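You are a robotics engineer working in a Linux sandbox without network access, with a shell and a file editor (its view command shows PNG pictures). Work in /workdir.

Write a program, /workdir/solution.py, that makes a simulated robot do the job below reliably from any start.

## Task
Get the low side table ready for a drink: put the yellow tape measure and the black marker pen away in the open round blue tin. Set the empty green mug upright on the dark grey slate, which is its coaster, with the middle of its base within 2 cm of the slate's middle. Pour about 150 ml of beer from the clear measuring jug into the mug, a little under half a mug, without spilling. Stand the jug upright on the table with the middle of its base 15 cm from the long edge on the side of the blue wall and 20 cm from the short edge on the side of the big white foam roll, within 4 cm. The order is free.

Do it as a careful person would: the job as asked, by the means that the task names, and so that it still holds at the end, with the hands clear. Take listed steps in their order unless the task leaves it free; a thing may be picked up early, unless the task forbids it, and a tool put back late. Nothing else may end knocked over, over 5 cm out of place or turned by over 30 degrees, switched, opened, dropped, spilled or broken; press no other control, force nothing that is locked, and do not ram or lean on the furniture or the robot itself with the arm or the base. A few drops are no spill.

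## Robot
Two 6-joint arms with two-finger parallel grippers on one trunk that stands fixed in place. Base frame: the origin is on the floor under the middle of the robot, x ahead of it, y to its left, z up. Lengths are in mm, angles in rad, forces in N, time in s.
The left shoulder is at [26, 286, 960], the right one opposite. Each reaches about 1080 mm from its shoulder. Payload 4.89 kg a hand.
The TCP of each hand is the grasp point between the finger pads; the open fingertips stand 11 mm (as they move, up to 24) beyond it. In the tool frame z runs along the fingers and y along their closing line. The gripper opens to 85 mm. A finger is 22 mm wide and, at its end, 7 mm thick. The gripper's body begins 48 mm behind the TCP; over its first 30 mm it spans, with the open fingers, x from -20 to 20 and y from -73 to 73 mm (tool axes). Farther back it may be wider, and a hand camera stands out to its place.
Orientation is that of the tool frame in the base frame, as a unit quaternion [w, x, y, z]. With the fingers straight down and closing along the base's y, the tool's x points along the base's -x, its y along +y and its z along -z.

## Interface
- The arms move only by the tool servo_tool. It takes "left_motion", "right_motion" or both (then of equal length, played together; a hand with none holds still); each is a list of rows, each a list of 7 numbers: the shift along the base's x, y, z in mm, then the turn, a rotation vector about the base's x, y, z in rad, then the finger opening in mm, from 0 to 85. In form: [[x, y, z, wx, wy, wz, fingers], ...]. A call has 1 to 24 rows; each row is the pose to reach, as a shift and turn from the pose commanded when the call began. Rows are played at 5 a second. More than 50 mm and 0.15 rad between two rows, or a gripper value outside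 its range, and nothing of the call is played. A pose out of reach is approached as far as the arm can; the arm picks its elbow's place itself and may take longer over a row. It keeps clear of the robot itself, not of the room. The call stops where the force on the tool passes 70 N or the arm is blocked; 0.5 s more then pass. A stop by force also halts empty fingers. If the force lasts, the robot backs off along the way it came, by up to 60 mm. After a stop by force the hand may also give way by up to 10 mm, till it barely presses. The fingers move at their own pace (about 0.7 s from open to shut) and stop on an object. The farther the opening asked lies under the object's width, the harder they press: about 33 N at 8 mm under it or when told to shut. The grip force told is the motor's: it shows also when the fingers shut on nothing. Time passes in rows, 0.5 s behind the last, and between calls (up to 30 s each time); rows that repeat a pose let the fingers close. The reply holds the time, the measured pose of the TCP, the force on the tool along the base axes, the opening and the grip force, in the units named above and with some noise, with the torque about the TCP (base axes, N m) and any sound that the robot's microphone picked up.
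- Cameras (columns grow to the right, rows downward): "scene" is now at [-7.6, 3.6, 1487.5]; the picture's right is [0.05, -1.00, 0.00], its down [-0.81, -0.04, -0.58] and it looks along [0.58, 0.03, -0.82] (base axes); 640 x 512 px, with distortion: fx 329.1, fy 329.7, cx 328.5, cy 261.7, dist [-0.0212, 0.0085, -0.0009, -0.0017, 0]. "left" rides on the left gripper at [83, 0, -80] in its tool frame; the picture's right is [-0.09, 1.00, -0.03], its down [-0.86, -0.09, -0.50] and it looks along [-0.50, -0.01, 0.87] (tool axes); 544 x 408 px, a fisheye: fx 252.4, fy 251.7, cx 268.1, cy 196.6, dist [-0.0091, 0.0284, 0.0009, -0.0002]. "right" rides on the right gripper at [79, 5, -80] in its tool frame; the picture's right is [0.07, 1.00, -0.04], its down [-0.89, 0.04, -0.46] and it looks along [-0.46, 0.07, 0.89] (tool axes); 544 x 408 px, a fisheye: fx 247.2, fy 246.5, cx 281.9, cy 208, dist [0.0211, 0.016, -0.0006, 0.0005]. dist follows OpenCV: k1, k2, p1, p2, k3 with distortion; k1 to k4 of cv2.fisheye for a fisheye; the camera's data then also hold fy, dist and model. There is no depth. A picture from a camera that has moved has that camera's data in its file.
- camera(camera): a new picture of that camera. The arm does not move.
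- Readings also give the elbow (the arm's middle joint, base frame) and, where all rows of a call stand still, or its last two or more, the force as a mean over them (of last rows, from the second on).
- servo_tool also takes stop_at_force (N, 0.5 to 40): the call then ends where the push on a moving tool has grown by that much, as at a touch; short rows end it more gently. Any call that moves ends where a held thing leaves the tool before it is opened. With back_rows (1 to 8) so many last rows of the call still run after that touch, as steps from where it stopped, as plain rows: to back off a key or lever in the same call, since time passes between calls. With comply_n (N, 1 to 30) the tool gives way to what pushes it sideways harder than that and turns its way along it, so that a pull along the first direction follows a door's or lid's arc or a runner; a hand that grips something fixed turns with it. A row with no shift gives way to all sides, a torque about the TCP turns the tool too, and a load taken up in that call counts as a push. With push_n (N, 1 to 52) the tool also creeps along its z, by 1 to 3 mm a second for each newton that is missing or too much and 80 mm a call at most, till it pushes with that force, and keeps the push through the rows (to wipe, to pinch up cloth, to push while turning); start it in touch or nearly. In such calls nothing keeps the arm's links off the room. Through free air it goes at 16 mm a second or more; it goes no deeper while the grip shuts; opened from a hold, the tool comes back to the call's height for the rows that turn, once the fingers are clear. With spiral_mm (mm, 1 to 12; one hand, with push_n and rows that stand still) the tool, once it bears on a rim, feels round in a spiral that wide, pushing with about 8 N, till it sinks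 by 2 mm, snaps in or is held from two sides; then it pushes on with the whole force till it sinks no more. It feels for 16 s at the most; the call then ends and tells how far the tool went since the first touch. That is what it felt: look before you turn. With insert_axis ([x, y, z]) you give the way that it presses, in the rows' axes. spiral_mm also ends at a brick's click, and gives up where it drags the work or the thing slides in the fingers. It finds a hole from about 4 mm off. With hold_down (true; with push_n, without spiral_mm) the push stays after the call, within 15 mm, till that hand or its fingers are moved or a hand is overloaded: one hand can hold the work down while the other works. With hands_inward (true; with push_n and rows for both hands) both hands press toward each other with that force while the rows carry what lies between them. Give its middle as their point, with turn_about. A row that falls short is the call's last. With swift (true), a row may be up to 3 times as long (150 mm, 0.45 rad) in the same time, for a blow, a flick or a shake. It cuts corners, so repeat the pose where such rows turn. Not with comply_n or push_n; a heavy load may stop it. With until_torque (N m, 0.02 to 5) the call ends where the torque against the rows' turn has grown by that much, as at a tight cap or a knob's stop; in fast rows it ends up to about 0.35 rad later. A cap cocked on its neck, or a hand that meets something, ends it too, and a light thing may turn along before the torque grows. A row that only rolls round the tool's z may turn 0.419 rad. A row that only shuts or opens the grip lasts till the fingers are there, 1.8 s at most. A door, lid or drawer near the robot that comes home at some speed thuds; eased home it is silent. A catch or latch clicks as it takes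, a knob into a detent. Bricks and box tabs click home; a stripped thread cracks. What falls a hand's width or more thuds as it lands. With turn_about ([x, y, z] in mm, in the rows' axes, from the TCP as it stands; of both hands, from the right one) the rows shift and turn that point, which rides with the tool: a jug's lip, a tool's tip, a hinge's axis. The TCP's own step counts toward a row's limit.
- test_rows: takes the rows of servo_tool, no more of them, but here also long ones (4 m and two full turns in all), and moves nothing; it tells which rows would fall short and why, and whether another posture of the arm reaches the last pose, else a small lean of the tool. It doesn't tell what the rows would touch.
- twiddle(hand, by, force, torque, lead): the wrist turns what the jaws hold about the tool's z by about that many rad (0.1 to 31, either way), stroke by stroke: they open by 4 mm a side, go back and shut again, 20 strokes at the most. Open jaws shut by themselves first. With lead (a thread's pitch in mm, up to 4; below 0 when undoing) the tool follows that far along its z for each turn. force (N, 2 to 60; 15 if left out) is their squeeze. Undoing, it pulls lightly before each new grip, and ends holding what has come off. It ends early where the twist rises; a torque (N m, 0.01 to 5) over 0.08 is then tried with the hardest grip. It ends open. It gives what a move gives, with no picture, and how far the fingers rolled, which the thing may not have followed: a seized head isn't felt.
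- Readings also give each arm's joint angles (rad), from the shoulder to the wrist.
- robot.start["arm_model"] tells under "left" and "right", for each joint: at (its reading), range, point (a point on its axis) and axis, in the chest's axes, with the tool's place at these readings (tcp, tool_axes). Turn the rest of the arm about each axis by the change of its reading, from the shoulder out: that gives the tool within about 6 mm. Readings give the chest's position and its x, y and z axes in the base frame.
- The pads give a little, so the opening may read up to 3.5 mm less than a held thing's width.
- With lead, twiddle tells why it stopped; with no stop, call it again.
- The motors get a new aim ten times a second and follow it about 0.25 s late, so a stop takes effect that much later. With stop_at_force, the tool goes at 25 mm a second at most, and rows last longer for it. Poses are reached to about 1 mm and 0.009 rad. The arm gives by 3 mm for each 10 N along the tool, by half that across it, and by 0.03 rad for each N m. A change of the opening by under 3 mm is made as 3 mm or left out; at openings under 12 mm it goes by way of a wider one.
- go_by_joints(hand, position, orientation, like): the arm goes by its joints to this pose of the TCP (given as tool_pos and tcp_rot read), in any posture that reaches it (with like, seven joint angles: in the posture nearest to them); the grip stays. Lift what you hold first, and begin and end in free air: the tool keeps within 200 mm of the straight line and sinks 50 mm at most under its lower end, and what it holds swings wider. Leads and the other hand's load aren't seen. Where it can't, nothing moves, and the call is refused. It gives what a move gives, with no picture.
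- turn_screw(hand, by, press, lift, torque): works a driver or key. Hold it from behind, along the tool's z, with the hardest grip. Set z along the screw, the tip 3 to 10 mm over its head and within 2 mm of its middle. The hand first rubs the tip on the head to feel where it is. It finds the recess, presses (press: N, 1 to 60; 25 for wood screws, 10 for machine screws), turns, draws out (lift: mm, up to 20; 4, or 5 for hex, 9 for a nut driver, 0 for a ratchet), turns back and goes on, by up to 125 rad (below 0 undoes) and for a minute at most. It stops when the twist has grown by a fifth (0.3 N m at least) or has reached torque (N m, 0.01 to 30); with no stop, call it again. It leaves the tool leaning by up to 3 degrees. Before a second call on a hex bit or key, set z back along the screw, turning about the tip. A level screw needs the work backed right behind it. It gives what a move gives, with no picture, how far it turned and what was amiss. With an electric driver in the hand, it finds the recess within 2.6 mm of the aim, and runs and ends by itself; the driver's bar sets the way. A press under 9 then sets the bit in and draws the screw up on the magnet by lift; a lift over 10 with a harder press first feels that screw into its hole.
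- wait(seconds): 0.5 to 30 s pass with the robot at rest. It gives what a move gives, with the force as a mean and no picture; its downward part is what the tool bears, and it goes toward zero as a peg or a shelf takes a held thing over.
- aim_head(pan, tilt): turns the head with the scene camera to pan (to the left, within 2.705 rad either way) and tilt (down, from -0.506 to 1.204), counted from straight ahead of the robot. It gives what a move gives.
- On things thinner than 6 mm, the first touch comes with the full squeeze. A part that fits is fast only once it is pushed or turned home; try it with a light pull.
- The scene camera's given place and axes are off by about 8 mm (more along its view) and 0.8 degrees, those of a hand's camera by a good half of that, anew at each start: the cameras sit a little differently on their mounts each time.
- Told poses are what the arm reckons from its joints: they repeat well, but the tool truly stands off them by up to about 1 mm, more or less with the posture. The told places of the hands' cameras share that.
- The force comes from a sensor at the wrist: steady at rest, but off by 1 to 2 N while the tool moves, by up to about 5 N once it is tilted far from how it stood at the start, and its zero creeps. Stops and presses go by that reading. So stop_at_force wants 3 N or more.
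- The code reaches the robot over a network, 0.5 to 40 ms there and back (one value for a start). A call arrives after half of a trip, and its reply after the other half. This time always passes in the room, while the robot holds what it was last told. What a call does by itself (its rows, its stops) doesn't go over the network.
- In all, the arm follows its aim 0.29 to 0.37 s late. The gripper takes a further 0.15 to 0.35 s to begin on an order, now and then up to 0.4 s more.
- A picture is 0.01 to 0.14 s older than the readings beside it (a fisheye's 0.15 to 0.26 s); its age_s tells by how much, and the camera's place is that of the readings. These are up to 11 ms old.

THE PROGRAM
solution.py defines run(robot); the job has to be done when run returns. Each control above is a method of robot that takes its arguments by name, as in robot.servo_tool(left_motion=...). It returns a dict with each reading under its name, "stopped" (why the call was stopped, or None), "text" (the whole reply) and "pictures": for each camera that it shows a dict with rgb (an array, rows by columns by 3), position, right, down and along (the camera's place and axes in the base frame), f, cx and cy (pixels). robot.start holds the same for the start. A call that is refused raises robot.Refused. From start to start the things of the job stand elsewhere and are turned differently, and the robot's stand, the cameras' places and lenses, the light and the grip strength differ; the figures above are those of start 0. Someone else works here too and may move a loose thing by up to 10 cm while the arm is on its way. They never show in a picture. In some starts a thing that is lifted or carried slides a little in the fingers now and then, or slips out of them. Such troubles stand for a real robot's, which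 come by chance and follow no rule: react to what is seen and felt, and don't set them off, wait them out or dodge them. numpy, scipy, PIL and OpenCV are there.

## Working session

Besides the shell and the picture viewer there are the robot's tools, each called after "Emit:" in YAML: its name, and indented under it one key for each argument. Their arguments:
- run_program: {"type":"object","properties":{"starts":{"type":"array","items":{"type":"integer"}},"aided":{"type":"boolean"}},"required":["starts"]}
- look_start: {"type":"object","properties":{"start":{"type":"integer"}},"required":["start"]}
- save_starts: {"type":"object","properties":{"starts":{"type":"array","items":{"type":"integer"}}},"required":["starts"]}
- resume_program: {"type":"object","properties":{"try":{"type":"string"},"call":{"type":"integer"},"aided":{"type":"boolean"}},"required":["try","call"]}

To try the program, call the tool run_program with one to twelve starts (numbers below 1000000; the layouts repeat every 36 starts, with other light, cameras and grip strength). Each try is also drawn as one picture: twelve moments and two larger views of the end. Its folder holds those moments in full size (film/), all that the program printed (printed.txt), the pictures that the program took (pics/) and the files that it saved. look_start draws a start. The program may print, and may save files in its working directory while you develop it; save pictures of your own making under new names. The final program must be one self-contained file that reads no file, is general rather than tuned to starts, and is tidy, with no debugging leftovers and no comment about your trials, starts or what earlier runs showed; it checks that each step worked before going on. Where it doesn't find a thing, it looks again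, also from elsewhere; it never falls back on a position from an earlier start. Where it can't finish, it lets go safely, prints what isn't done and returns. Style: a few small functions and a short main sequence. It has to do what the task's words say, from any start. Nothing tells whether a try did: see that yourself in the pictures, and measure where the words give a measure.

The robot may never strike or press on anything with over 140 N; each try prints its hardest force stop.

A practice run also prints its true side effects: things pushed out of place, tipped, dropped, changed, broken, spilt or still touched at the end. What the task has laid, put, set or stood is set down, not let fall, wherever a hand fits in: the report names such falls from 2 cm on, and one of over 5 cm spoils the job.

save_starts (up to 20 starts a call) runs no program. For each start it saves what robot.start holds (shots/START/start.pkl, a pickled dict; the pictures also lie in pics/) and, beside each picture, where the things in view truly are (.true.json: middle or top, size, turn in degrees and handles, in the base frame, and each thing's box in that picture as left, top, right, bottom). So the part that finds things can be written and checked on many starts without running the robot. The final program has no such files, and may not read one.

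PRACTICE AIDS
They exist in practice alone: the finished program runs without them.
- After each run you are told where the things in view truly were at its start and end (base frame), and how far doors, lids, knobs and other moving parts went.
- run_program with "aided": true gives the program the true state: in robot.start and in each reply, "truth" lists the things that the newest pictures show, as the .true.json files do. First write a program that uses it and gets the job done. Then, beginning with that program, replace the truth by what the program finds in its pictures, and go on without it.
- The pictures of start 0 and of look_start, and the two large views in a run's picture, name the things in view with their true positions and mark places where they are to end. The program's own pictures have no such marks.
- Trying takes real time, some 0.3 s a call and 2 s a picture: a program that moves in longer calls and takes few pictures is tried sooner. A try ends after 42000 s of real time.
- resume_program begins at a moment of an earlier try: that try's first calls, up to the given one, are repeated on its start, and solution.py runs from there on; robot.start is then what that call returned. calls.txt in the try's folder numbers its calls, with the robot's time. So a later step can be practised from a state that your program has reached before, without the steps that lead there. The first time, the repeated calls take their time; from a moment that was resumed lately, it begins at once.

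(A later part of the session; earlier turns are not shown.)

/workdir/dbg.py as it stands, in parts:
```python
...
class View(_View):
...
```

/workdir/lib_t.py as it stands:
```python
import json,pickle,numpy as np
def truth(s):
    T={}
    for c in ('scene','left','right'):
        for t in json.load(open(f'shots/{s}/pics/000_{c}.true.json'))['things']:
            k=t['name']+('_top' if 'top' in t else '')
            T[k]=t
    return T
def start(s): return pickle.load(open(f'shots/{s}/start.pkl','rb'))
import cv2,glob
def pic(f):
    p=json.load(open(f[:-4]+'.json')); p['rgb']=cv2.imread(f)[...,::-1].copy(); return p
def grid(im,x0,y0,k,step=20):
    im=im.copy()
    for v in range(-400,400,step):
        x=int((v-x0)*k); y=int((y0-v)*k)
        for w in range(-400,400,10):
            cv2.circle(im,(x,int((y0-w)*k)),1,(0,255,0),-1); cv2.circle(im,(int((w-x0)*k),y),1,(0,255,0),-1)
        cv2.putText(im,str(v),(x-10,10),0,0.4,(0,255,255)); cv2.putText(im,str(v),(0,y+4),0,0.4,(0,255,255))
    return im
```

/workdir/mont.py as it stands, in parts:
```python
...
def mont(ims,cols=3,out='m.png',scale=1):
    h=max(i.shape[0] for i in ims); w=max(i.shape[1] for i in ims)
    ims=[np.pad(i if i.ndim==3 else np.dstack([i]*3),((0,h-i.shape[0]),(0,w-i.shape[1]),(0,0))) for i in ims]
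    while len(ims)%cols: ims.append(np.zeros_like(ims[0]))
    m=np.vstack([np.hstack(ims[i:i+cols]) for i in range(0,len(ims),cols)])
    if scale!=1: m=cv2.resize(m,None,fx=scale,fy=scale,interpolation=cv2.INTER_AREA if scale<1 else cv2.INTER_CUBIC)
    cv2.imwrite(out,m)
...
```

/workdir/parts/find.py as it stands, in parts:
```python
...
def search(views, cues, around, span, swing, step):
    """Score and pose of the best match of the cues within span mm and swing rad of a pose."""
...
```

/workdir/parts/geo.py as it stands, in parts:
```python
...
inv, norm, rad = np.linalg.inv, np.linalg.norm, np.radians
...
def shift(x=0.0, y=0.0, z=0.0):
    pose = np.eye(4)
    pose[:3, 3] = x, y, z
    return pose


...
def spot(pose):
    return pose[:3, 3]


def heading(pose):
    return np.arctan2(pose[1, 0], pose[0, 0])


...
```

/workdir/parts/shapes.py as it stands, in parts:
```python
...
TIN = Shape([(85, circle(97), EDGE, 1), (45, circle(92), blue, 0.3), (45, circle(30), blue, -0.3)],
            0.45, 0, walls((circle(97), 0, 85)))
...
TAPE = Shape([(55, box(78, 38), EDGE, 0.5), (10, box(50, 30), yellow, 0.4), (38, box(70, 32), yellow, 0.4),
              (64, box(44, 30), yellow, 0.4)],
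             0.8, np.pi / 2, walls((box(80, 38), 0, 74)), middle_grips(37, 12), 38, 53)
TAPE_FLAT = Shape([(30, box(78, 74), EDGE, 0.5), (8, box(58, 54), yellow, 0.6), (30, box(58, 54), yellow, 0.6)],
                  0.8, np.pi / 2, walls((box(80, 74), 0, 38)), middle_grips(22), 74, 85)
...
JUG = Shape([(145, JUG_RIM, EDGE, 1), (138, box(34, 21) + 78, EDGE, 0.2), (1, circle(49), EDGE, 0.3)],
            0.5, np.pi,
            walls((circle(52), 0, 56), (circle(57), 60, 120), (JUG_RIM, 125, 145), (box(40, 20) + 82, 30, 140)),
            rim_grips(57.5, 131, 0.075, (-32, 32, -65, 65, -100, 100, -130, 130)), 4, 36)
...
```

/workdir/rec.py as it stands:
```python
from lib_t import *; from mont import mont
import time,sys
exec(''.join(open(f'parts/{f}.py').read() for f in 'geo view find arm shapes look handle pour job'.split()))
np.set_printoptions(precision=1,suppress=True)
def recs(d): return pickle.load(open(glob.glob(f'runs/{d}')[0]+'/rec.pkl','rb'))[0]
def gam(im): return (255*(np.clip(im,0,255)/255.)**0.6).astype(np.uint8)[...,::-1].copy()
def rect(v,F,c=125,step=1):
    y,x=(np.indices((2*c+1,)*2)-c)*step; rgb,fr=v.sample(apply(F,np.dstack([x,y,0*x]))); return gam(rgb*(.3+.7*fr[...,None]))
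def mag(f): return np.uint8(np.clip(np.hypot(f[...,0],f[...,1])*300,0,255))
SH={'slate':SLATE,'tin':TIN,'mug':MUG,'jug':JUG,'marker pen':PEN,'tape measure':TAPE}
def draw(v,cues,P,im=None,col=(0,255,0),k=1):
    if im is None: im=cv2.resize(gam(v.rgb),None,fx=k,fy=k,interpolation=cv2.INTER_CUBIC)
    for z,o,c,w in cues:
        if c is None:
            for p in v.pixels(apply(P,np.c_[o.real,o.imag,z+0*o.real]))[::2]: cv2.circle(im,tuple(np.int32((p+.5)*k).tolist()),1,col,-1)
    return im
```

Emit:
run_program:
  starts: [720,725,727,729,731,734,736,737,739]

```text
start 720: the program ran to its end; ended at 1009 s after 642 calls; force stops 0; side effects: none; picture: runs/020_start720/film.png
truly, at the start (base frame, mm): tape measure middle [578.0, 86.0, 478.0], turned 1.0 degrees; biscuit tin middle [834.0, 12.0, 483.0], turned -5.0 degrees; marker pen middle [575.0, -243.0, 449.0], turned -5.0 degrees; mug middle [581.0, -371.0, 488.0], turned -5.0 degrees; slate top [557.0, -26.0, 450.0], turned 174.0 degrees; measuring jug middle [801.0, -245.0, 513.0], turned 83.0 degrees; low side table top [759.0, -52.0, 441.0], turned -5.0 degrees; plastic strip coil middle [711.0, 188.0, 480.0], turned -51.0 degrees; tape measure lock middle [533.0, 85.0, 481.0], slid to 0.1 (shut 0.0, open 8.0); torch button middle [581.0, 243.0, 478.0], slid to -0.0 (shut 0.0, open 2.0); marker cap middle [573.0, -292.0, 449.0], turned -5.0 degrees; packing foam roll middle [526.0, -697.0, 453.0], turned -5.0 degrees; orange torch middle [582.0, 237.0, 460.0], turned 95.0 degrees; slate middle [557.0, -26.0, 445.0], turned 174.0 degrees; dark cabinet left door middle [831.0, 485.0, 827.0], turned to 0.0 degrees (shut 0.0, open 100.0); lid middle [931.0, 205.0, 458.0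], turned -5.0 degrees
truly, at the end (base frame, mm): tape measure middle [859.0, -6.0, 482.0], turned 91.0 degrees; biscuit tin middle [834.0, 12.0, 483.0], turned -5.0 degrees; marker pen middle [820.0, 16.0, 453.0], turned -3.0 degrees; mug middle [540.0, -26.0, 497.0], turned 178.0 degrees; slate top [557.0, -26.0, 450.0], turned 174.0 degrees; measuring jug middle [873.0, -208.0, 513.0], turned 88.0 degrees; low side table top [759.0, -52.0, 441.0], turned -5.0 degrees
truly, parts that move: tape measure lock slides from 0 (shut) to 8 (open) mm: 0.1 at the start, 0.1 to 0.2 on the way, 0.2 at the end; torch button slides from 0 (shut) to 2 (open) mm: -0 at the start, -0 to -0 on the way, -0 at the end; dark cabinet left door turns from 0 (shut) to 100 (open) degrees: 0 at the start, 0 to 0 on the way, 0 at the end; tool case lid turns from 0 (shut) to 105 (open) degrees: -0 at the start, -0 to -0 on the way, -0 at the end; measuring tape slides from 0 (shut) to 204 (open) mm: -0 at the start, -0 to -0 on the way, -0 at the end; kitchen spray trigger turns from 0 (shut) to 19 (open) degrees: -0 at the start, -0 to -0 on the way, -0 at the end
116.8 PICK mug right lean 0 w 6.4; 136.7 SET [ 0.1 -0.1  0.8] w 6.4
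217.3 PICK marker pen left lean 17 w 14.7; 230.7 SET [ 0.3 -0.1 -3.4] w 14.7
296.4 PICK tape measure left lean 17 w 38.1; 313.5 SET [ 0.7 -0.7 -0.4] w 38.1
level 48.0 level 49.5 ml 347 dz 0.0
417.8 PICK jug right lean 4 w 4.0; pour beer: the jug has slipped in the fingers
425.2 SET [ 0.1 -0.6 -0. ] w 4.0
level 48.5 level 50.0 ml 351 dz -0.7
502.1 PICK jug right lean 4 w 4.0; pour beer: the jug has slipped in the fingers
509.4 SET [-0.6  0.2  0.2] w 4.0
level 47.75 level 49.25 ml 345 dz 0.0
588.1 PICK jug right lean 4 w 4.4; pour beer: the jug has slipped in the fingers
595.5 SET [-1.1 -0.4 -0.1] w 4.4
level 48.75 level 49.5 ml 350 dz 0.0
673.2 PICK jug right lean 4 w 4.0; pour beer: the jug has slipped in the fingers
680.7 SET [1.3 0.1 0.1] w 4.0
level 48.5 level 49.5 ml 349 dz 0.0
757.6 PICK jug right lean 4 w 4.0; pour beer: the jug has slipped in the fingers
764.8 SET [-0.4  0.   0.2] w 4.0
level 48.0 level 49.25 ml 346 dz 0.0
841.9 PICK jug right lean 4 w 4.0; pour beer: the jug has slipped in the fingers
849.4 SET [ 0.8 -1.1  0.1] w 4.0
893.0 PICK jug right lean 4 w 4.4; 899.3 SET [ 0.5 -0.3  0. ] w 4.4
done: set mug on slate
done: put pen away
done: put tape away
NOT DONE: pour beer
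done: stand jug aside

start 725: the program ran to its end; ended at 584 s after 359 calls; force stops 0; side effects: none; picture: runs/020_start725/film.png
truly, at the start (base frame, mm): tape measure middle [616.0, 127.0, 484.0], turned -75.0 degrees; biscuit tin middle [812.0, 85.0, 489.0], turned 1.0 degrees; marker pen middle [578.0, -193.0, 455.0], turned 1.0 degrees; mug middle [650.0, -316.0, 494.0], turned 1.0 degrees; slate top [578.0, -2.0, 456.0], turned -6.0 degrees; measuring jug middle [790.0, -185.0, 519.0], turned 1.0 degrees; low side table top [743.0, 15.0, 447.0], turned 1.0 degrees; tape measure lock middle [604.0, 170.0, 487.0], slid to 0.1 (shut 0.0, open 8.0); packing foam roll middle [570.0, -649.0, 461.0], turned 1.0 degrees; plastic strip coil middle [635.0, 299.0, 484.0], turned -10.0 degrees; marker cap middle [580.0, -241.0, 456.0], turned 1.0 degrees; dark cabinet left door middle [766.0, 556.0, 834.0], turned to 0.0 degrees (shut 0.0, open 100.0); lid middle [891.0, 286.0, 464.0], turned 1.0 degrees; slate middle [578.0, -2.0, 451.0], turned -6.0 degrees; torch button middle [490.0, 298.0, 484.0], slid to -0.0 (shut 0.0, open 2.0); spray head middle [799.0, -703.0, 399.0], turned -164.0 degrees
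truly, at the end (base frame, mm): tape measure middle [794.0, 77.0, 488.0], turned -74.0 degrees; biscuit tin middle [812.0, 85.0, 489.0], turned 1.0 degrees; marker pen middle [830.0, 94.0, 459.0], turned 13.0 degrees; mug middle [561.0, -4.0, 503.0], turned -177.0 degrees; measuring jug middle [887.0, -142.0, 519.0], turned 2.0 degrees; low side table top [743.0, 15.0, 447.0], turned 1.0 degrees
truly, parts that move: tape measure lock slides from 0 (shut) to 8 (open) mm: 0.1 at the start, 0.1 to 0.1 on the way, 0.1 at the end; dark cabinet left door turns from 0 (shut) to 100 (open) degrees: 0 at the start, 0 to 0 on the way, 0 at the end; torch button slides from 0 (shut) to 2 (open) mm: -0 at the start, -0 to -0 on the way, -0 at the end; tool case lid turns from 0 (shut) to 105 (open) degrees: -0 at the start, -0 to -0 on the way, -0 at the end; dark cabinet right door turns from 0 (shut) to 100 (open) degrees: 0 at the start, 0 to 0 on the way, 0 at the end; measuring tape slides from 0 (shut) to 204 (open) mm: -0 at the start, -0 to -0 on the way, -0 at the end; kitchen spray trigger turns from 0 (shut) to 19 (open) degrees: -0 at the start, -0 to -0 on the way, -0 at the end
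116.8 PICK mug right lean 0 w 6.5; 136.5 SET [ 0.1 -0.1  0.8] w 6.5
230.2 PICK marker pen left lean 0 w 14.9; 244.7 SET [ 0.3 -0.7  0.6] w 14.9
312.4 PICK tape measure left lean 0 w 38.1; 324.9 SET [ 0.6 -0.1  0.5] w 38.1
level 48.0 level 51.75 ml 356 dz 0.0
423.4 PICK jug right lean 4 w 3.5; 428.9 TIP 52.8 67.9 side -25
428.9 slide [-0.1 -0.7  1.1] [-0.6 -0.  -0.4] tilt 0.8 None
433.0 slide [-0.  -2.1  2.8] [-1.2  0.9  1.7] tilt 51.6 None
437.0 slide [-0.6  1.5 -0. ] [ 0.1  0.3 -1.2] tilt 64.9 None
443.2 slide [ 1.2  1.9 -4.9] [-1.3  0.8 -0.5] tilt 1.2 None
450.5 SET [ 0.  -0.2  2.4] w 3.2
level 30.5 level 33.25 ml 213 dz 0.0
done: set mug on slate
done: put pen away
done: put tape away
done: pour beer
done: stand jug aside

start 727: the program ran to its end; ended at 604 s after 359 calls; force stops 0; side effects: none; picture: runs/020_start727/film.png
truly, at the start (base frame, mm): tape measure middle [549.0, 242.0, 486.0], turned 13.0 degrees; biscuit tin middle [801.0, 189.0, 492.0], turned 6.0 degrees; marker pen middle [596.0, -112.0, 457.0], turned 6.0 degrees; mug middle [682.0, -156.0, 497.0], turned 6.0 degrees; slate top [594.0, 31.0, 458.0], turned -172.0 degrees; measuring jug middle [806.0, -82.0, 522.0], turned 6.0 degrees; low side table top [739.0, 112.0, 449.0], turned 6.0 degrees; tape measure lock middle [506.0, 233.0, 489.0], slid to 0.1 (shut 0.0, open 8.0); marker cap middle [604.0, -159.0, 458.0], turned 6.0 degrees; plastic strip coil middle [654.0, 359.0, 487.0], turned 9.0 degrees; torch button middle [522.0, 364.0, 486.0], slid to -0.0 (shut 0.0, open 2.0); orange torch middle [527.0, 360.0, 469.0], turned 141.0 degrees; slate middle [594.0, 31.0, 454.0], turned -172.0 degrees
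truly, at the end (base frame, mm): tape measure middle [781.0, 182.0, 490.0], turned -76.0 degrees; biscuit tin middle [801.0, 189.0, 492.0], turned 6.0 degrees; mug middle [576.0, 29.0, 506.0], turned -172.0 degrees; slate top [594.0, 31.0, 458.0], turned -172.0 degrees; measuring jug middle [896.0, -48.0, 522.0], turned -54.0 degrees; low side table top [739.0, 112.0, 449.0], turned 6.0 degrees
truly, parts that move: tape measure lock slides from 0 (shut) to 8 (open) mm: 0.1 at the start, 0.1 to 0.1 on the way, 0.1 at the end; torch button slides from 0 (shut) to 2 (open) mm: -0 at the start, -0 to -0 on the way, -0 at the end; measuring tape slides from 0 (shut) to 204 (open) mm: -0 at the start, -0 to -0 on the way, -0 at the end; dark cabinet left door turns from 0 (shut) to 100 (open) degrees: 0 at the start, 0 to 0 on the way, 0 at the end; dark cabinet right door turns from 0 (shut) to 100 (open) degrees: 0 at the start, 0 to 0 on the way, 0 at the end; kitchen spray trigger turns from 0 (shut) to 19 (open) degrees: -0 at the start, -0 to -0 on the way, -0 at the end; tool case lid turns from 0 (shut) to 105 (open) degrees: -0 at the start, -0 to -0 on the way, -0 at the end
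116.2 PICK mug right lean 0 w 6.5; 144.6 SET [-0.   0.1  0.2] w 6.5
239.3 PICK marker pen left lean 0 w 15.0; 257.5 SET [ 0.4  0.  -0.7] w 15.0
327.9 PICK tape measure left lean 0 w 38.1; 344.9 SET [-0.4 -0.2  5.7] w 38.1
level 49.25 level 49.0 ml 350 dz 2.1
444.3 PICK jug right lean 4 w 3.7; 449.9 TIP 53.1 68.2 side -15
449.9 slide [0.2 0.  1.6] [-0.7  0.1 -1. ] tilt 1.1 None
454.0 slide [-0.1 -2.6  3. ] [-1.6  1.1  2.4] tilt 52.0 None
458.1 slide [1.  2.9 0.7] [ 0.1  0.5 -2.4] tilt 64.9 None
464.3 slide [-1.8 -2.3 -3.7] [ 0.8 -1.1  2.5] tilt 1.4 None
472.9 SET [0.3 0.  1.7] w 3.1
level 30.5 level 30.5 ml 203 dz 0.0
done: set mug on slate
done: put pen away
done: put tape away
done: pour beer
done: stand jug aside

start 729: the program ran to its end; ended at 681 s after 418 calls; force stops 0; side effects: none; picture: runs/020_start729/film.png
truly, at the start (base frame, mm): tape measure middle [533.0, 111.0, 483.0], turned -52.0 degrees; biscuit tin middle [782.0, 24.0, 488.0], turned -7.0 degrees; marker pen middle [515.0, -223.0, 454.0], turned -7.0 degrees; mug middle [551.0, -347.0, 493.0], turned -7.0 degrees; slate top [534.0, -43.0, 455.0], turned -7.0 degrees; measuring jug middle [743.0, -278.0, 518.0], turned -160.0 degrees; low side table top [704.0, -37.0, 446.0], turned -7.0 degrees; tape measure lock middle [506.0, 146.0, 486.0], slid to 0.1 (shut 0.0, open 8.0); plastic strip coil middle [696.0, 242.0, 487.0], turned -53.0 degrees; dark cabinet left door middle [793.0, 497.0, 832.0], turned to 0.0 degrees (shut 0.0, open 100.0); orange torch middle [540.0, 282.0, 465.0], turned 83.0 degrees; marker cap middle [512.0, -271.0, 454.0], turned -6.0 degrees
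truly, at the end (base frame, mm): tape measure middle [761.0, 19.0, 487.0], turned -81.0 degrees; biscuit tin middle [782.0, 24.0, 488.0], turned -7.0 degrees; marker pen middle [801.0, 32.0, 458.0], turned 6.0 degrees; mug middle [517.0, -41.0, 502.0], turned 174.0 degrees; slate top [534.0, -43.0, 455.0], turned -7.0 degrees; measuring jug middle [798.0, -217.0, 518.0], turned -160.0 degrees; low side table top [704.0, -37.0, 446.0], turned -7.0 degrees
truly, parts that move: tape measure lock slides from 0 (shut) to 8 (open) mm: 0.1 at the start, 0.1 to 0.1 on the way, 0.1 at the end; dark cabinet left door turns from 0 (shut) to 100 (open) degrees: 0 at the start, 0 to 0 on the way, 0 at the end; torch button slides from 0 (shut) to 2 (open) mm: -0 at the start, -0 to -0 on the way, -0 at the end; tool case lid turns from 0 (shut) to 105 (open) degrees: -0 at the start, -0 to -0 on the way, -0 at the end; dark cabinet right door turns from 0 (shut) to 100 (open) degrees: 0 at the start, 0 to 0 on the way, 0 at the end; measuring tape slides from 0 (shut) to 204 (open) mm: -0 at the start, -0 to -0 on the way, -0 at the end; kitchen spray trigger turns from 0 (shut) to 19 (open) degrees: -0 at the start, -0 to -0 on the way, -0 at the end
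113.6 PICK mug right lean 0 w 6.4; 133.4 SET [0.4 0.8 0.7] w 6.4
214.8 PICK marker pen left lean 0 w 14.7; 229.4 SET [ 0.4 -0.6  0.5] w 14.7
317.0 PICK tape measure left lean 0 w 38.1; 329.9 SET [-0.4 -0.5  6.1] w 38.1
level 49.5 level 51.5 ml 361 dz 0.0
434.7 PICK jug right lean 4 w 3.2; pour beer: the jug has slipped in the fingers
441.7 SET [ 1.7 -0.3 30.3] w 2.9
level 49.25 level 50.75 ml 357 dz 0.0
515.5 PICK jug right lean 4 w 3.2; 529.1 TIP 52.8 67.6 side -25
529.1 slide [ 0.5 -1.2  1.2] [-0.6 -0.1  1.6] tilt 0.5 None
533.1 slide [-0.7  1.7  0.2] [-0.1  0.  -1.2] tilt 52.7 None
537.0 slide [1.4 2.5 1.1] [ 0.2  0.4 -2.4] tilt 64.4 None
543.2 slide [-0.9 -3.4 -1.6] [-0.3 -0.4  3. ] tilt 0.6 None
557.6 SET [0.4 0.  5.5] w 3.2
level 31.5 level 33.75 ml 219 dz 0.0
done: set mug on slate
done: put pen away
done: put tape away
done: pour beer
done: stand jug aside

start 731: the program ran to its end; ended at 602 s after 358 calls; force stops 0; side effects: none; picture: runs/020_start731/film.png
truly, at the start (base frame, mm): tape measure middle [484.0, 170.0, 483.0], turned -52.0 degrees; biscuit tin middle [809.0, 129.0, 488.0], turned 0.0 degrees; marker pen middle [574.0, -149.0, 454.0], turned 0.0 degrees; mug middle [797.0, -261.0, 493.0], turned 0.0 degrees; slate top [569.0, 23.0, 455.0], turned 176.0 degrees; measuring jug middle [785.0, -142.0, 518.0], turned 0.0 degrees; low side table top [739.0, 58.0, 446.0], turned 0.0 degrees; marker cap middle [576.0, -198.0, 455.0], turned 1.0 degrees; tape measure lock middle [457.0, 205.0, 486.0], slid to 0.1 (shut 0.0, open 8.0); torch button middle [533.0, 301.0, 483.0], slid to -0.0 (shut 0.0, open 2.0); slate middle [569.0, 23.0, 450.0], turned 176.0 degrees; plastic strip coil middle [664.0, 335.0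, 486.0], turned 32.0 degrees; orange torch middle [536.0, 295.0, 466.0], turned 116.0 degrees
truly, at the end (base frame, mm): tape measure middle [788.0, 125.0, 487.0], turned -82.0 degrees; biscuit tin middle [809.0, 129.0, 488.0], turned 0.0 degrees; mug middle [551.0, 23.0, 502.0], turned -180.0 degrees; slate top [569.0, 23.0, 455.0], turned 176.0 degrees; measuring jug middle [882.0, -106.0, 518.0], turned -30.0 degrees; low side table top [739.0, 58.0, 446.0], turned 0.0 degrees
truly, parts that move: tape measure lock slides from 0 (shut) to 8 (open) mm: 0.1 at the start, 0.1 to 0.1 on the way, 0.1 at the end; torch button slides from 0 (shut) to 2 (open) mm: -0 at the start, -0 to -0 on the way, -0 at the end; dark cabinet left door turns from 0 (shut) to 100 (open) degrees: 0 at the start, 0 to 0 on the way, 0 at the end; tool case lid turns from 0 (shut) to 105 (open) degrees: -0 at the start, -0 to -0 on the way, -0 at the end; kitchen spray trigger turns from 0 (shut) to 19 (open) degrees: -0 at the start, -0 to -0 on the way, -0 at the end; dark cabinet right door turns from 0 (shut) to 100 (open) degrees: 0 at the start, 0 to 0 on the way, 0 at the end; measuring tape slides from 0 (shut) to 204 (open) mm: -0 at the start, -0 to -0 on the way, -0 at the end
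112.8 PICK mug right lean 0 w 6.5; 141.6 SET [-0.   0.8  0.9] w 6.5
237.4 PICK marker pen left lean 0 w 15.0; 252.1 SET [0.1 0.3 0.5] w 15.0
324.4 PICK tape measure left lean 0 w 38.1; 338.5 SET [-0.4  0.2  0.6] w 38.1
level 48.5 level 49.5 ml 349 dz 2.8
439.0 PICK jug right lean 4 w 4.1; 445.0 TIP 53.1 68.3 side -15
445.0 slide [-0.   1.1  1.7] [-0.8  0.  -1. ] tilt 0.9 None
449.3 slide [0.6 0.3 2.3] [-0.5  0.6 -0.1] tilt 52.0 None
453.6 slide [1.1 0.9 0.8] [-0.1  0.6 -1. ] tilt 65.3 None
459.8 slide [-1.6 -2.6 -2.1] [-0.2 -0.4  2.6] tilt 0.5 None
467.4 SET [0.5 0.9 1.8] w 3.7
level 29.25 level 29.0 ml 192 dz 2.1
done: set mug on slate
done: put pen away
done: put tape away
done: pour beer
done: stand jug aside

start 734: the program ran to its end; ended at 824 s after 508 calls; force stops 0; side effects: tape measure was dropped, not set down; tape measure was let fall 6 cm into its place; picture: runs/020_start734/film.png
truly, at the start (base frame, mm): tape measure middle [532.0, 79.0, 478.0], turned -176.0 degrees; biscuit tin middle [805.0, 55.0, 484.0], turned -3.0 degrees; marker pen middle [552.0, -207.0, 449.0], turned -3.0 degrees; mug middle [671.0, -320.0, 489.0], turned -3.0 degrees; slate top [571.0, -40.0, 450.0], turned -162.0 degrees; measuring jug middle [767.0, -171.0, 514.0], turned -7.0 degrees; low side table top [731.0, -11.0, 441.0], turned -3.0 degrees; dark cabinet left door middle [791.0, 527.0, 828.0], turned to 0.0 degrees (shut 0.0, open 100.0); plastic strip coil middle [649.0, 264.0, 483.0], turned -56.0 degrees; marker cap middle [551.0, -255.0, 450.0], turned -3.0 degrees; tape measure lock middle [577.0, 82.0, 481.0], slid to 0.1 (shut 0.0, open 8.0); torch button middle [544.0, 281.0, 479.0], slid to -0.0 (shut 0.0, open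 2.0)
truly, at the end (base frame, mm): tape measure middle [553.0, 101.0, 478.0], turned 168.0 degrees; biscuit tin middle [805.0, 55.0, 484.0], turned -3.0 degrees; marker pen middle [823.0, 60.0, 453.0], turned 2.0 degrees; mug middle [553.0, -39.0, 498.0], turned 177.0 degrees; slate top [571.0, -40.0, 450.0], turned -162.0 degrees; measuring jug middle [864.0, -181.0, 514.0], turned -7.0 degrees; low side table top [731.0, -11.0, 441.0], turned -3.0 degrees
truly, parts that move: dark cabinet left door turns from 0 (shut) to 100 (open) degrees: 0 at the start, 0 to 0 on the way, 0 at the end; tape measure lock slides from 0 (shut) to 8 (open) mm: 0.1 at the start, 0.1 to 0.5 on the way, 0.5 at the end; torch button slides from 0 (shut) to 2 (open) mm: -0 at the start, -0 to -0 on the way, -0 at the end; tool case lid turns from 0 (shut) to 105 (open) degrees: -0 at the start, -0 to -0 on the way, -0 at the end; kitchen spray trigger turns from 0 (shut) to 19 (open) degrees: -0 at the start, -0 to -0 on the way, -0 at the end; dark cabinet right door turns from 0 (shut) to 100 (open) degrees: 0 at the start, 0 to 0 on the way, 0 at the end; measuring tape slides from 0 (shut) to 204 (open) mm: -0 at the start, -0 to -0 on the way, -0 at the end
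115.8 PICK mug right lean 0 w 6.4; 145.0 SET [-0.6  0.4  0.7] w 6.4
239.3 PICK marker pen left lean 0 w 14.7; 257.3 SET [ 0.5 -0.4  0.3] w 14.7
329.1 PICK tape measure left lean 17 w 38.1;    stop 331.8 stopped in row 9 (left hand): the held thing left the tool; the commanded pose is now the measured one
put tape away: the tape measure has left the fingers
put tape away: the tape measure has been moved
put tape away: the tape measure has been moved
put tape away: the tape measure has been moved
put tape away: the tape measure has been moved
put tape away: the tape measure has been moved
level 48.75 level 49.25 ml 349 dz 0.7
607.4 PICK jug right lean 4 w 4.0; 613.0 TIP 53.1 68.3 side -25
613.0 slide [0.5 1.4 0.9] [-0.5  0.5 -1.4] tilt 0.9 None
617.0 slide [-0.4  0.5  1.1] [-0.4 -0.1 -0.2] tilt 53.3 None
621.0 slide [ 0.1 -0.4  0.1] [0.1 0.  0.4] tilt 65.2 None
627.1 slide [ 0.8 -0.2 -1. ] [-0.6  0.4  0.3] tilt 1.0 None
634.2 SET [0.2 0.2 0.1] w 4.0
level 29.0 level 30.75 ml 198 dz 0.0
put tape away: the tape measure has been moved
put tape away: the tape measure has been moved
done: set mug on slate
done: put pen away
NOT DONE: put tape away
done: pour beer
done: stand jug aside

start 736: the program ran to its end; ended at 590 s after 358 calls; force stops 0; side effects: none; picture: runs/020_start736/film.png
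truly, at the start (base frame, mm): tape measure middle [630.0, 112.0, 479.0], turned -58.0 degrees; biscuit tin middle [779.0, 41.0, 484.0], turned -6.0 degrees; marker pen middle [514.0, -209.0, 450.0], turned -6.0 degrees; mug middle [607.0, -210.0, 489.0], turned -6.0 degrees; slate top [479.0, 25.0, 451.0], turned 100.0 degrees; measuring jug middle [741.0, -263.0, 514.0], turned -90.0 degrees; low side table top [702.0, -21.0, 442.0], turned -6.0 degrees; lot sticker middle [885.0, -365.0, 442.0], turned -6.0 degrees; marker cap middle [512.0, -257.0, 451.0], turned -6.0 degrees; plastic strip coil middle [652.0, 260.0, 482.0], turned 47.0 degrees; slate middle [479.0, 25.0, 446.0], turned 100.0 degrees; orange torch middle [518.0, 289.0, 462.0], turned 49.0 degrees
truly, at the end (base frame, mm): tape measure middle [759.0, 38.0, 483.0], turned -88.0 degrees; biscuit tin middle [779.0, 41.0, 484.0], turned -6.0 degrees; marker pen middle [796.0, 46.0, 454.0], turned -1.0 degrees; mug middle [461.0, 25.0, 498.0], turned 171.0 degrees; slate top [479.0, 25.0, 451.0], turned 100.0 degrees; measuring jug middle [814.0, -209.0, 514.0], turned -92.0 degrees; low side table top [702.0, -21.0, 442.0], turned -6.0 degrees
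truly, parts that move: dark cabinet left door turns from 0 (shut) to 100 (open) degrees: 0 at the start, 0 to 0 on the way, 0 at the end; tape measure lock slides from 0 (shut) to 8 (open) mm: 0.1 at the start, 0.1 to 0.1 on the way, 0.1 at the end; torch button slides from 0 (shut) to 2 (open) mm: -0 at the start, -0 to -0 on the way, -0 at the end; dark cabinet right door turns from 0 (shut) to 100 (open) degrees: 0 at the start, 0 to 0 on the way, 0 at the end; measuring tape slides from 0 (shut) to 204 (open) mm: -0 at the start, -0 to -0 on the way, -0 at the end; kitchen spray trigger turns from 0 (shut) to 19 (open) degrees: -0 at the start, -0 to -0 on the way, -0 at the end
113.1 PICK mug right lean 0 w 6.4; 132.6 SET [0.6 0.5 0.7] w 6.4
214.9 PICK marker pen left lean 0 w 14.8; 229.5 SET [ 0.1 -0.3  0.6] w 14.8
301.3 PICK tape measure left lean 0 w 38.0; 313.7 SET [0.4 0.1 0.4] w 38.0
level 50.25 level 50.5 ml 360 dz 1.4
411.5 PICK jug right lean 4 w 3.2; 421.0 TIP 52.6 67.7 side -15
421.0 slide [ 0.1 -2.  -3.8] [-1.1  0.2  1.9] tilt 0.9 None
425.1 slide [-0.3 -0.3  0.3] [0.  0.  0.2] tilt 52.3 None
429.2 slide [0.3 1.2 1.1] [ 0.8 -0.  -1.3] tilt 64.8 None
435.4 slide [ 0.2 -0.5 -1. ] [-1.   0.3  0.9] tilt 0.9 None
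450.8 SET [ 0.1 -0.5  3.7] w 2.8
level 32.5 level 33.5 ml 222 dz 1.4
done: set mug on slate
done: put pen away
done: put tape away
done: pour beer
done: stand jug aside

start 737: the program ran to its end; ended at 578 s after 359 calls; force stops 0; side effects: none; picture: runs/020_start737/film.png
truly, at the start (base frame, mm): tape measure middle [572.0, 149.0, 477.0], turned -57.0 degrees; biscuit tin middle [871.0, 57.0, 482.0], turned -4.0 degrees; marker pen middle [615.0, -202.0, 448.0], turned -4.0 degrees; mug middle [709.0, -326.0, 487.0], turned -4.0 degrees; slate top [637.0, 0.0, 449.0], turned 66.0 degrees; measuring jug middle [807.0, -207.0, 512.0], turned -13.0 degrees; low side table top [796.0, -8.0, 440.0], turned -4.0 degrees; tape measure lock middle [548.0, 187.0, 480.0], slid to 0.1 (shut 0.0, open 8.0); torch button middle [586.0, 302.0, 477.0], slid to -0.0 (shut 0.0, open 2.0); plastic strip coil middle [748.0, 196.0, 476.0], turned 30.0 degrees; slate middle [637.0, 0.0, 444.0], turned 66.0 degrees; orange torch middle [585.0, 296.0, 459.0], turned 85.0 degrees; packing foam roll middle [571.0, -656.0, 438.0], turned -4.0 degrees
truly, at the end (base frame, mm): tape measure middle [900.0, 42.0, 481.0], turned 93.0 degrees; biscuit tin middle [871.0, 57.0, 482.0], turned -4.0 degrees; marker pen middle [856.0, 61.0, 452.0], turned 0.0 degrees; mug middle [620.0, 2.0, 496.0], turned 178.0 degrees; slate top [637.0, 0.0, 449.0], turned 66.0 degrees; measuring jug middle [927.0, -184.0, 512.0], turned -42.0 degrees; low side table top [796.0, -8.0, 440.0], turned -4.0 degrees
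truly, parts that move: tape measure lock slides from 0 (shut) to 8 (open) mm: 0.1 at the start, 0.1 to 0.1 on the way, 0.1 at the end; torch button slides from 0 (shut) to 2 (open) mm: -0 at the start, -0 to -0 on the way, -0 at the end; dark cabinet left door turns from 0 (shut) to 100 (open) degrees: 0 at the start, 0 to 0 on the way, 0 at the end; tool case lid turns from 0 (shut) to 105 (open) degrees: -0 at the start, -0 to -0 on the way, -0 at the end; kitchen spray trigger turns from 0 (shut) to 19 (open) degrees: -0 at the start, -0 to -0 on the way, -0 at the end; measuring tape slides from 0 (shut) to 204 (open) mm: -0 at the start, -0 to -0 on the way, -0 at the end
115.2 PICK mug right lean 0 w 6.4; 144.4 SET [-0.1  0.1  0.4] w 6.4
223.3 PICK marker pen left lean 17 w 14.7; 236.6 SET [ 0.2 -0.3 -1.3] w 14.7
308.0 PICK tape measure left lean 17 w 38.1; 329.9 SET [ 0.6  0.1 -0.5] w 38.1
level 49.5 level 49.0 ml 351 dz 2.1
428.4 PICK jug right lean 4 w 3.8; 436.8 TIP 53.0 68.2 side -75
436.8 slide [0.8 0.2 2.3] [-0.5  0.4 -1. ] tilt 1.1 None
440.8 slide [0.5 2.8 1.9] [-1.1  0.7 -1.7] tilt 52.0 None
444.9 slide [-0.2 -0.2  0.4] [-0.2  0.3 -0.2] tilt 65.1 None
451.0 slide [ 0.4 -0.8 -1.2] [-1.   0.2  1.5] tilt 1.1 None
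458.9 SET [1.7 0.5 1. ] w 3.5
level 30.5 level 30.75 ml 204 dz 2.1
done: set mug on slate
done: put pen away
done: put tape away
done: pour beer
done: stand jug aside

start 739: the program ran to its end; ended at 649 s after 397 calls; force stops 0; side effects: biscuit tin was pushed out of place; picture: runs/020_start739/film.png
truly, at the start (base frame, mm): tape measure middle [457.0, 142.0, 486.0], turned -60.0 degrees; biscuit tin middle [766.0, 113.0, 492.0], turned 2.0 degrees; marker pen middle [539.0, -172.0, 457.0], turned 2.0 degrees; mug middle [700.0, -42.0, 497.0], turned 2.0 degrees; slate top [493.0, -11.0, 458.0], turned 18.0 degrees; measuring jug middle [762.0, -185.0, 522.0], turned -2.0 degrees; low side table top [699.0, 40.0, 449.0], turned 2.0 degrees; plastic strip coil middle [583.0, 229.0, 488.0], turned -37.0 degrees; marker cap middle [544.0, -220.0, 458.0], turned 2.0 degrees; tape measure lock middle [435.0, 181.0, 489.0], slid to 0.1 (shut 0.0, open 8.0); torch button middle [458.0, 314.0, 487.0], slid to -0.0 (shut 0.0, open 2.0); orange torch middle [455.0, 307.0, 469.0], turned 70.0 degrees; slate middle [493.0, -11.0, 454.0], turned 18.0 degrees; lid middle [839.0, 315.0, 466.0], turned 2.0 degrees; dark cabinet left door middle [706.0, 581.0, 836.0], turned to 0.0 degrees (shut 0.0, open 100.0); packing foam roll middle [545.0, -628.0, 454.0], turned 2.0 degrees
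truly, at the end (base frame, mm): tape measure middle [842.0, 106.0, 472.0], turned -59.0 degrees; biscuit tin middle [868.0, 122.0, 492.0], turned 17.0 degrees; marker pen middle [907.0, 172.0, 461.0], turned 51.0 degrees; mug middle [479.0, -10.0, 506.0], turned 174.0 degrees; slate top [493.0, -11.0, 458.0], turned 18.0 degrees; measuring jug middle [849.0, -114.0, 522.0], turned -2.0 degrees; low side table top [699.0, 40.0, 449.0], turned 2.0 degrees; dark cabinet left door middle [706.0, 581.0, 836.0], turned to 0.0 degrees (shut 0.0, open 100.0)
truly, parts that move: tape measure lock slides from 0 (shut) to 8 (open) mm: 0.1 at the start, 0.1 to 0.2 on the way, 0.2 at the end; torch button slides from 0 (shut) to 2 (open) mm: -0 at the start, -0 to -0 on the way, -0 at the end; dark cabinet left door turns from 0 (shut) to 100 (open) degrees: 0 at the start, 0 to 0 on the way, 0 at the end; dark cabinet right door turns from 0 (shut) to 100 (open) degrees: 0 at the start, 0 to 0 on the way, 0 at the end; measuring tape slides from 0 (shut) to 204 (open) mm: -0 at the start, -0 to -0 on the way, -0 at the end; kitchen spray trigger turns from 0 (shut) to 19 (open) degrees: -0 at the start, -0 to -0 on the way, -0 at the end; tool case lid turns from 0 (shut) to 105 (open) degrees: -0 at the start, -0 to -0 on the way, -0 at the end
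113.3 PICK mug right lean 0 w 6.3; 133.0 SET [ 0.1 -0.6  4.7] w 6.0
226.7 PICK marker pen left lean 17 w 14.7; 240.7 SET [ 0.4  0.4 -4.3] w 14.7
310.9 PICK tape measure left lean 0 w 38.1; put tape away: the tin has been moved
328.7 SET [ 0.7 -0.6 31.8] w 38.1
373.7 PICK tape measure left lean 0 w 38.1; 388.2 SET [ 0.8  0.1 17.3] w 38.1
level 47.0 level 51.5 ml 351 dz 2.8
487.2 PICK jug right lean 4 w 3.9; 493.7 TIP 53.0 68.2 side -15
493.7 slide [0.8 1.5 4.5] [-0.8  0.1 -1.4] tilt 0.7 None
497.9 slide [-1.   1.  -0.1] [-0.7  0.7 -0.1] tilt 52.2 None
502.0 slide [ 0.5  1.6 -0.5] [-0.2  0.6 -0.6] tilt 64.6 None
508.2 slide [ 0.3 -3.7  1.5] [-0.  -0.3  1.8] tilt 0.4 None
515.8 SET [0.1 0.3 3.7] w 3.9
level 29.0 level 30.5 ml 197 dz 2.8
done: set mug on slate
done: put pen away
done: put tape away
done: pour beer
done: stand jug aside
```

```bash
cd /workdir && python3 - <<'P'
from rec import *
ims=[]
R=recs('020_start720')
for r in [r for r in R if r[0]=='hold' and r[1]=='jug'][:1]:
    v=View(*r[2][0]); tool=r[2][0][1]; grip=inv(r[3])@tool
    S=[(d,*search([v],JUG.cues[:1],tool@shift(z=d)@inv(grip),8,0,2)) for d in range(-4,40,2)]
    print([(d,round(float(s),2)) for d,s,_ in S])
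    im=draw(v,JUG.cues[:1],r[3]); b=max(S,key=lambda s:s[1]); ims+= [gam(v.rgb),draw(v,JUG.cues[:1],b[2],im,(0,0,255))]
R=recs('020_start739')
for r in [r for r in R if r[0]=='confirm' and r[1]=='tin'][1:]:
    v=View(*r[2][0]); ims.append(draw(v,TIN.cues,r[3]))
R=recs('020_start734')
for r in R:
    if r[1]=='tape measure' and r[0]=='locate':
        V=[View(*a) for a in r[2]]
        print(len(V),spot(r[6]),np.degrees(heading(r[6])),[round(float(search(V,s.cues,r[6],20,s.swing,2)[0]),2) for s in (TAPE,TAPE_FLAT)])
for r in [r for r in R if r[0]=='confirm' and r[1]=='tape measure'][:5]:
    v=View(*r[2][0]); print(spot(r[2][0][1]),[(round(float(search([v],c,r[3],4,.1,2)[0]),2),round(float(search([v],c,r[3],120,np.pi/2,2)[0]),2)) for c in (TAPE.cues[:1],TAPE.cues)])
    im=draw(v,TAPE.cues,r[3]); ims.append(draw(v,TAPE.cues,search([v],TAPE.cues,r[3],120,np.pi/2,2)[1],im,(0,0,255)))
mont(ims,3)
P
```

```text
[(-4, 0.14), (-2, 0.14), (0, 0.15), (2, 0.14), (4, 0.15), (6, 0.15), (8, 0.15), (10, 0.15), (12, 0.14), (14, 0.15), (16, 0.16), (18, 0.17), (20, 0.17), (22, 0.2), (24, 0.22), (26, 0.23), (28, 0.24), (30, 0.25), (32, 0.26), (34, 0.26), (36, 0.24), (38, 0.22)]
8 [535.3  78.1 440. ] 3.9450573165746574 [1.21, 0.92]
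3 [536.4  77.2 440. ] 3.9450573165746574 [1.25, 0.85]
3 [556.7  98.4 440. ] -11.054942683425352 [1.31, 0.93]
3 [556.7  98.4 440. ] -11.054942683425352 [1.3, 0.89]
3 [556.7  98.4 440. ] -11.054942683425352 [1.29, 0.89]
3 [555.7  98.6 440. ] -11.054942683425352 [1.3, 0.89]
3 [556.7  98.4 440. ] -11.054942683425352 [1.3, 0.89]
3 [556.7  98.4 440. ] -11.054942683425352 [1.3, 0.89]
3 [556.9  99.4 440. ] -11.054942683425352 [1.29, 0.88]
[532.7  77.6 570.5] [(0.34, 0.34), (1.33, 1.36)]
[532.7  77.  489.8] [(0.06, 0.23), (0.82, 0.82)]
[557.   98.7 570. ] [(0.37, 0.37), (1.42, 1.42)]
[557.2  98.4 489.2] [(0.09, 0.16), (0.75, 0.9)]
[556.3  98.7 570.1] [(0.37, 0.37), (1.41, 1.41)]
```

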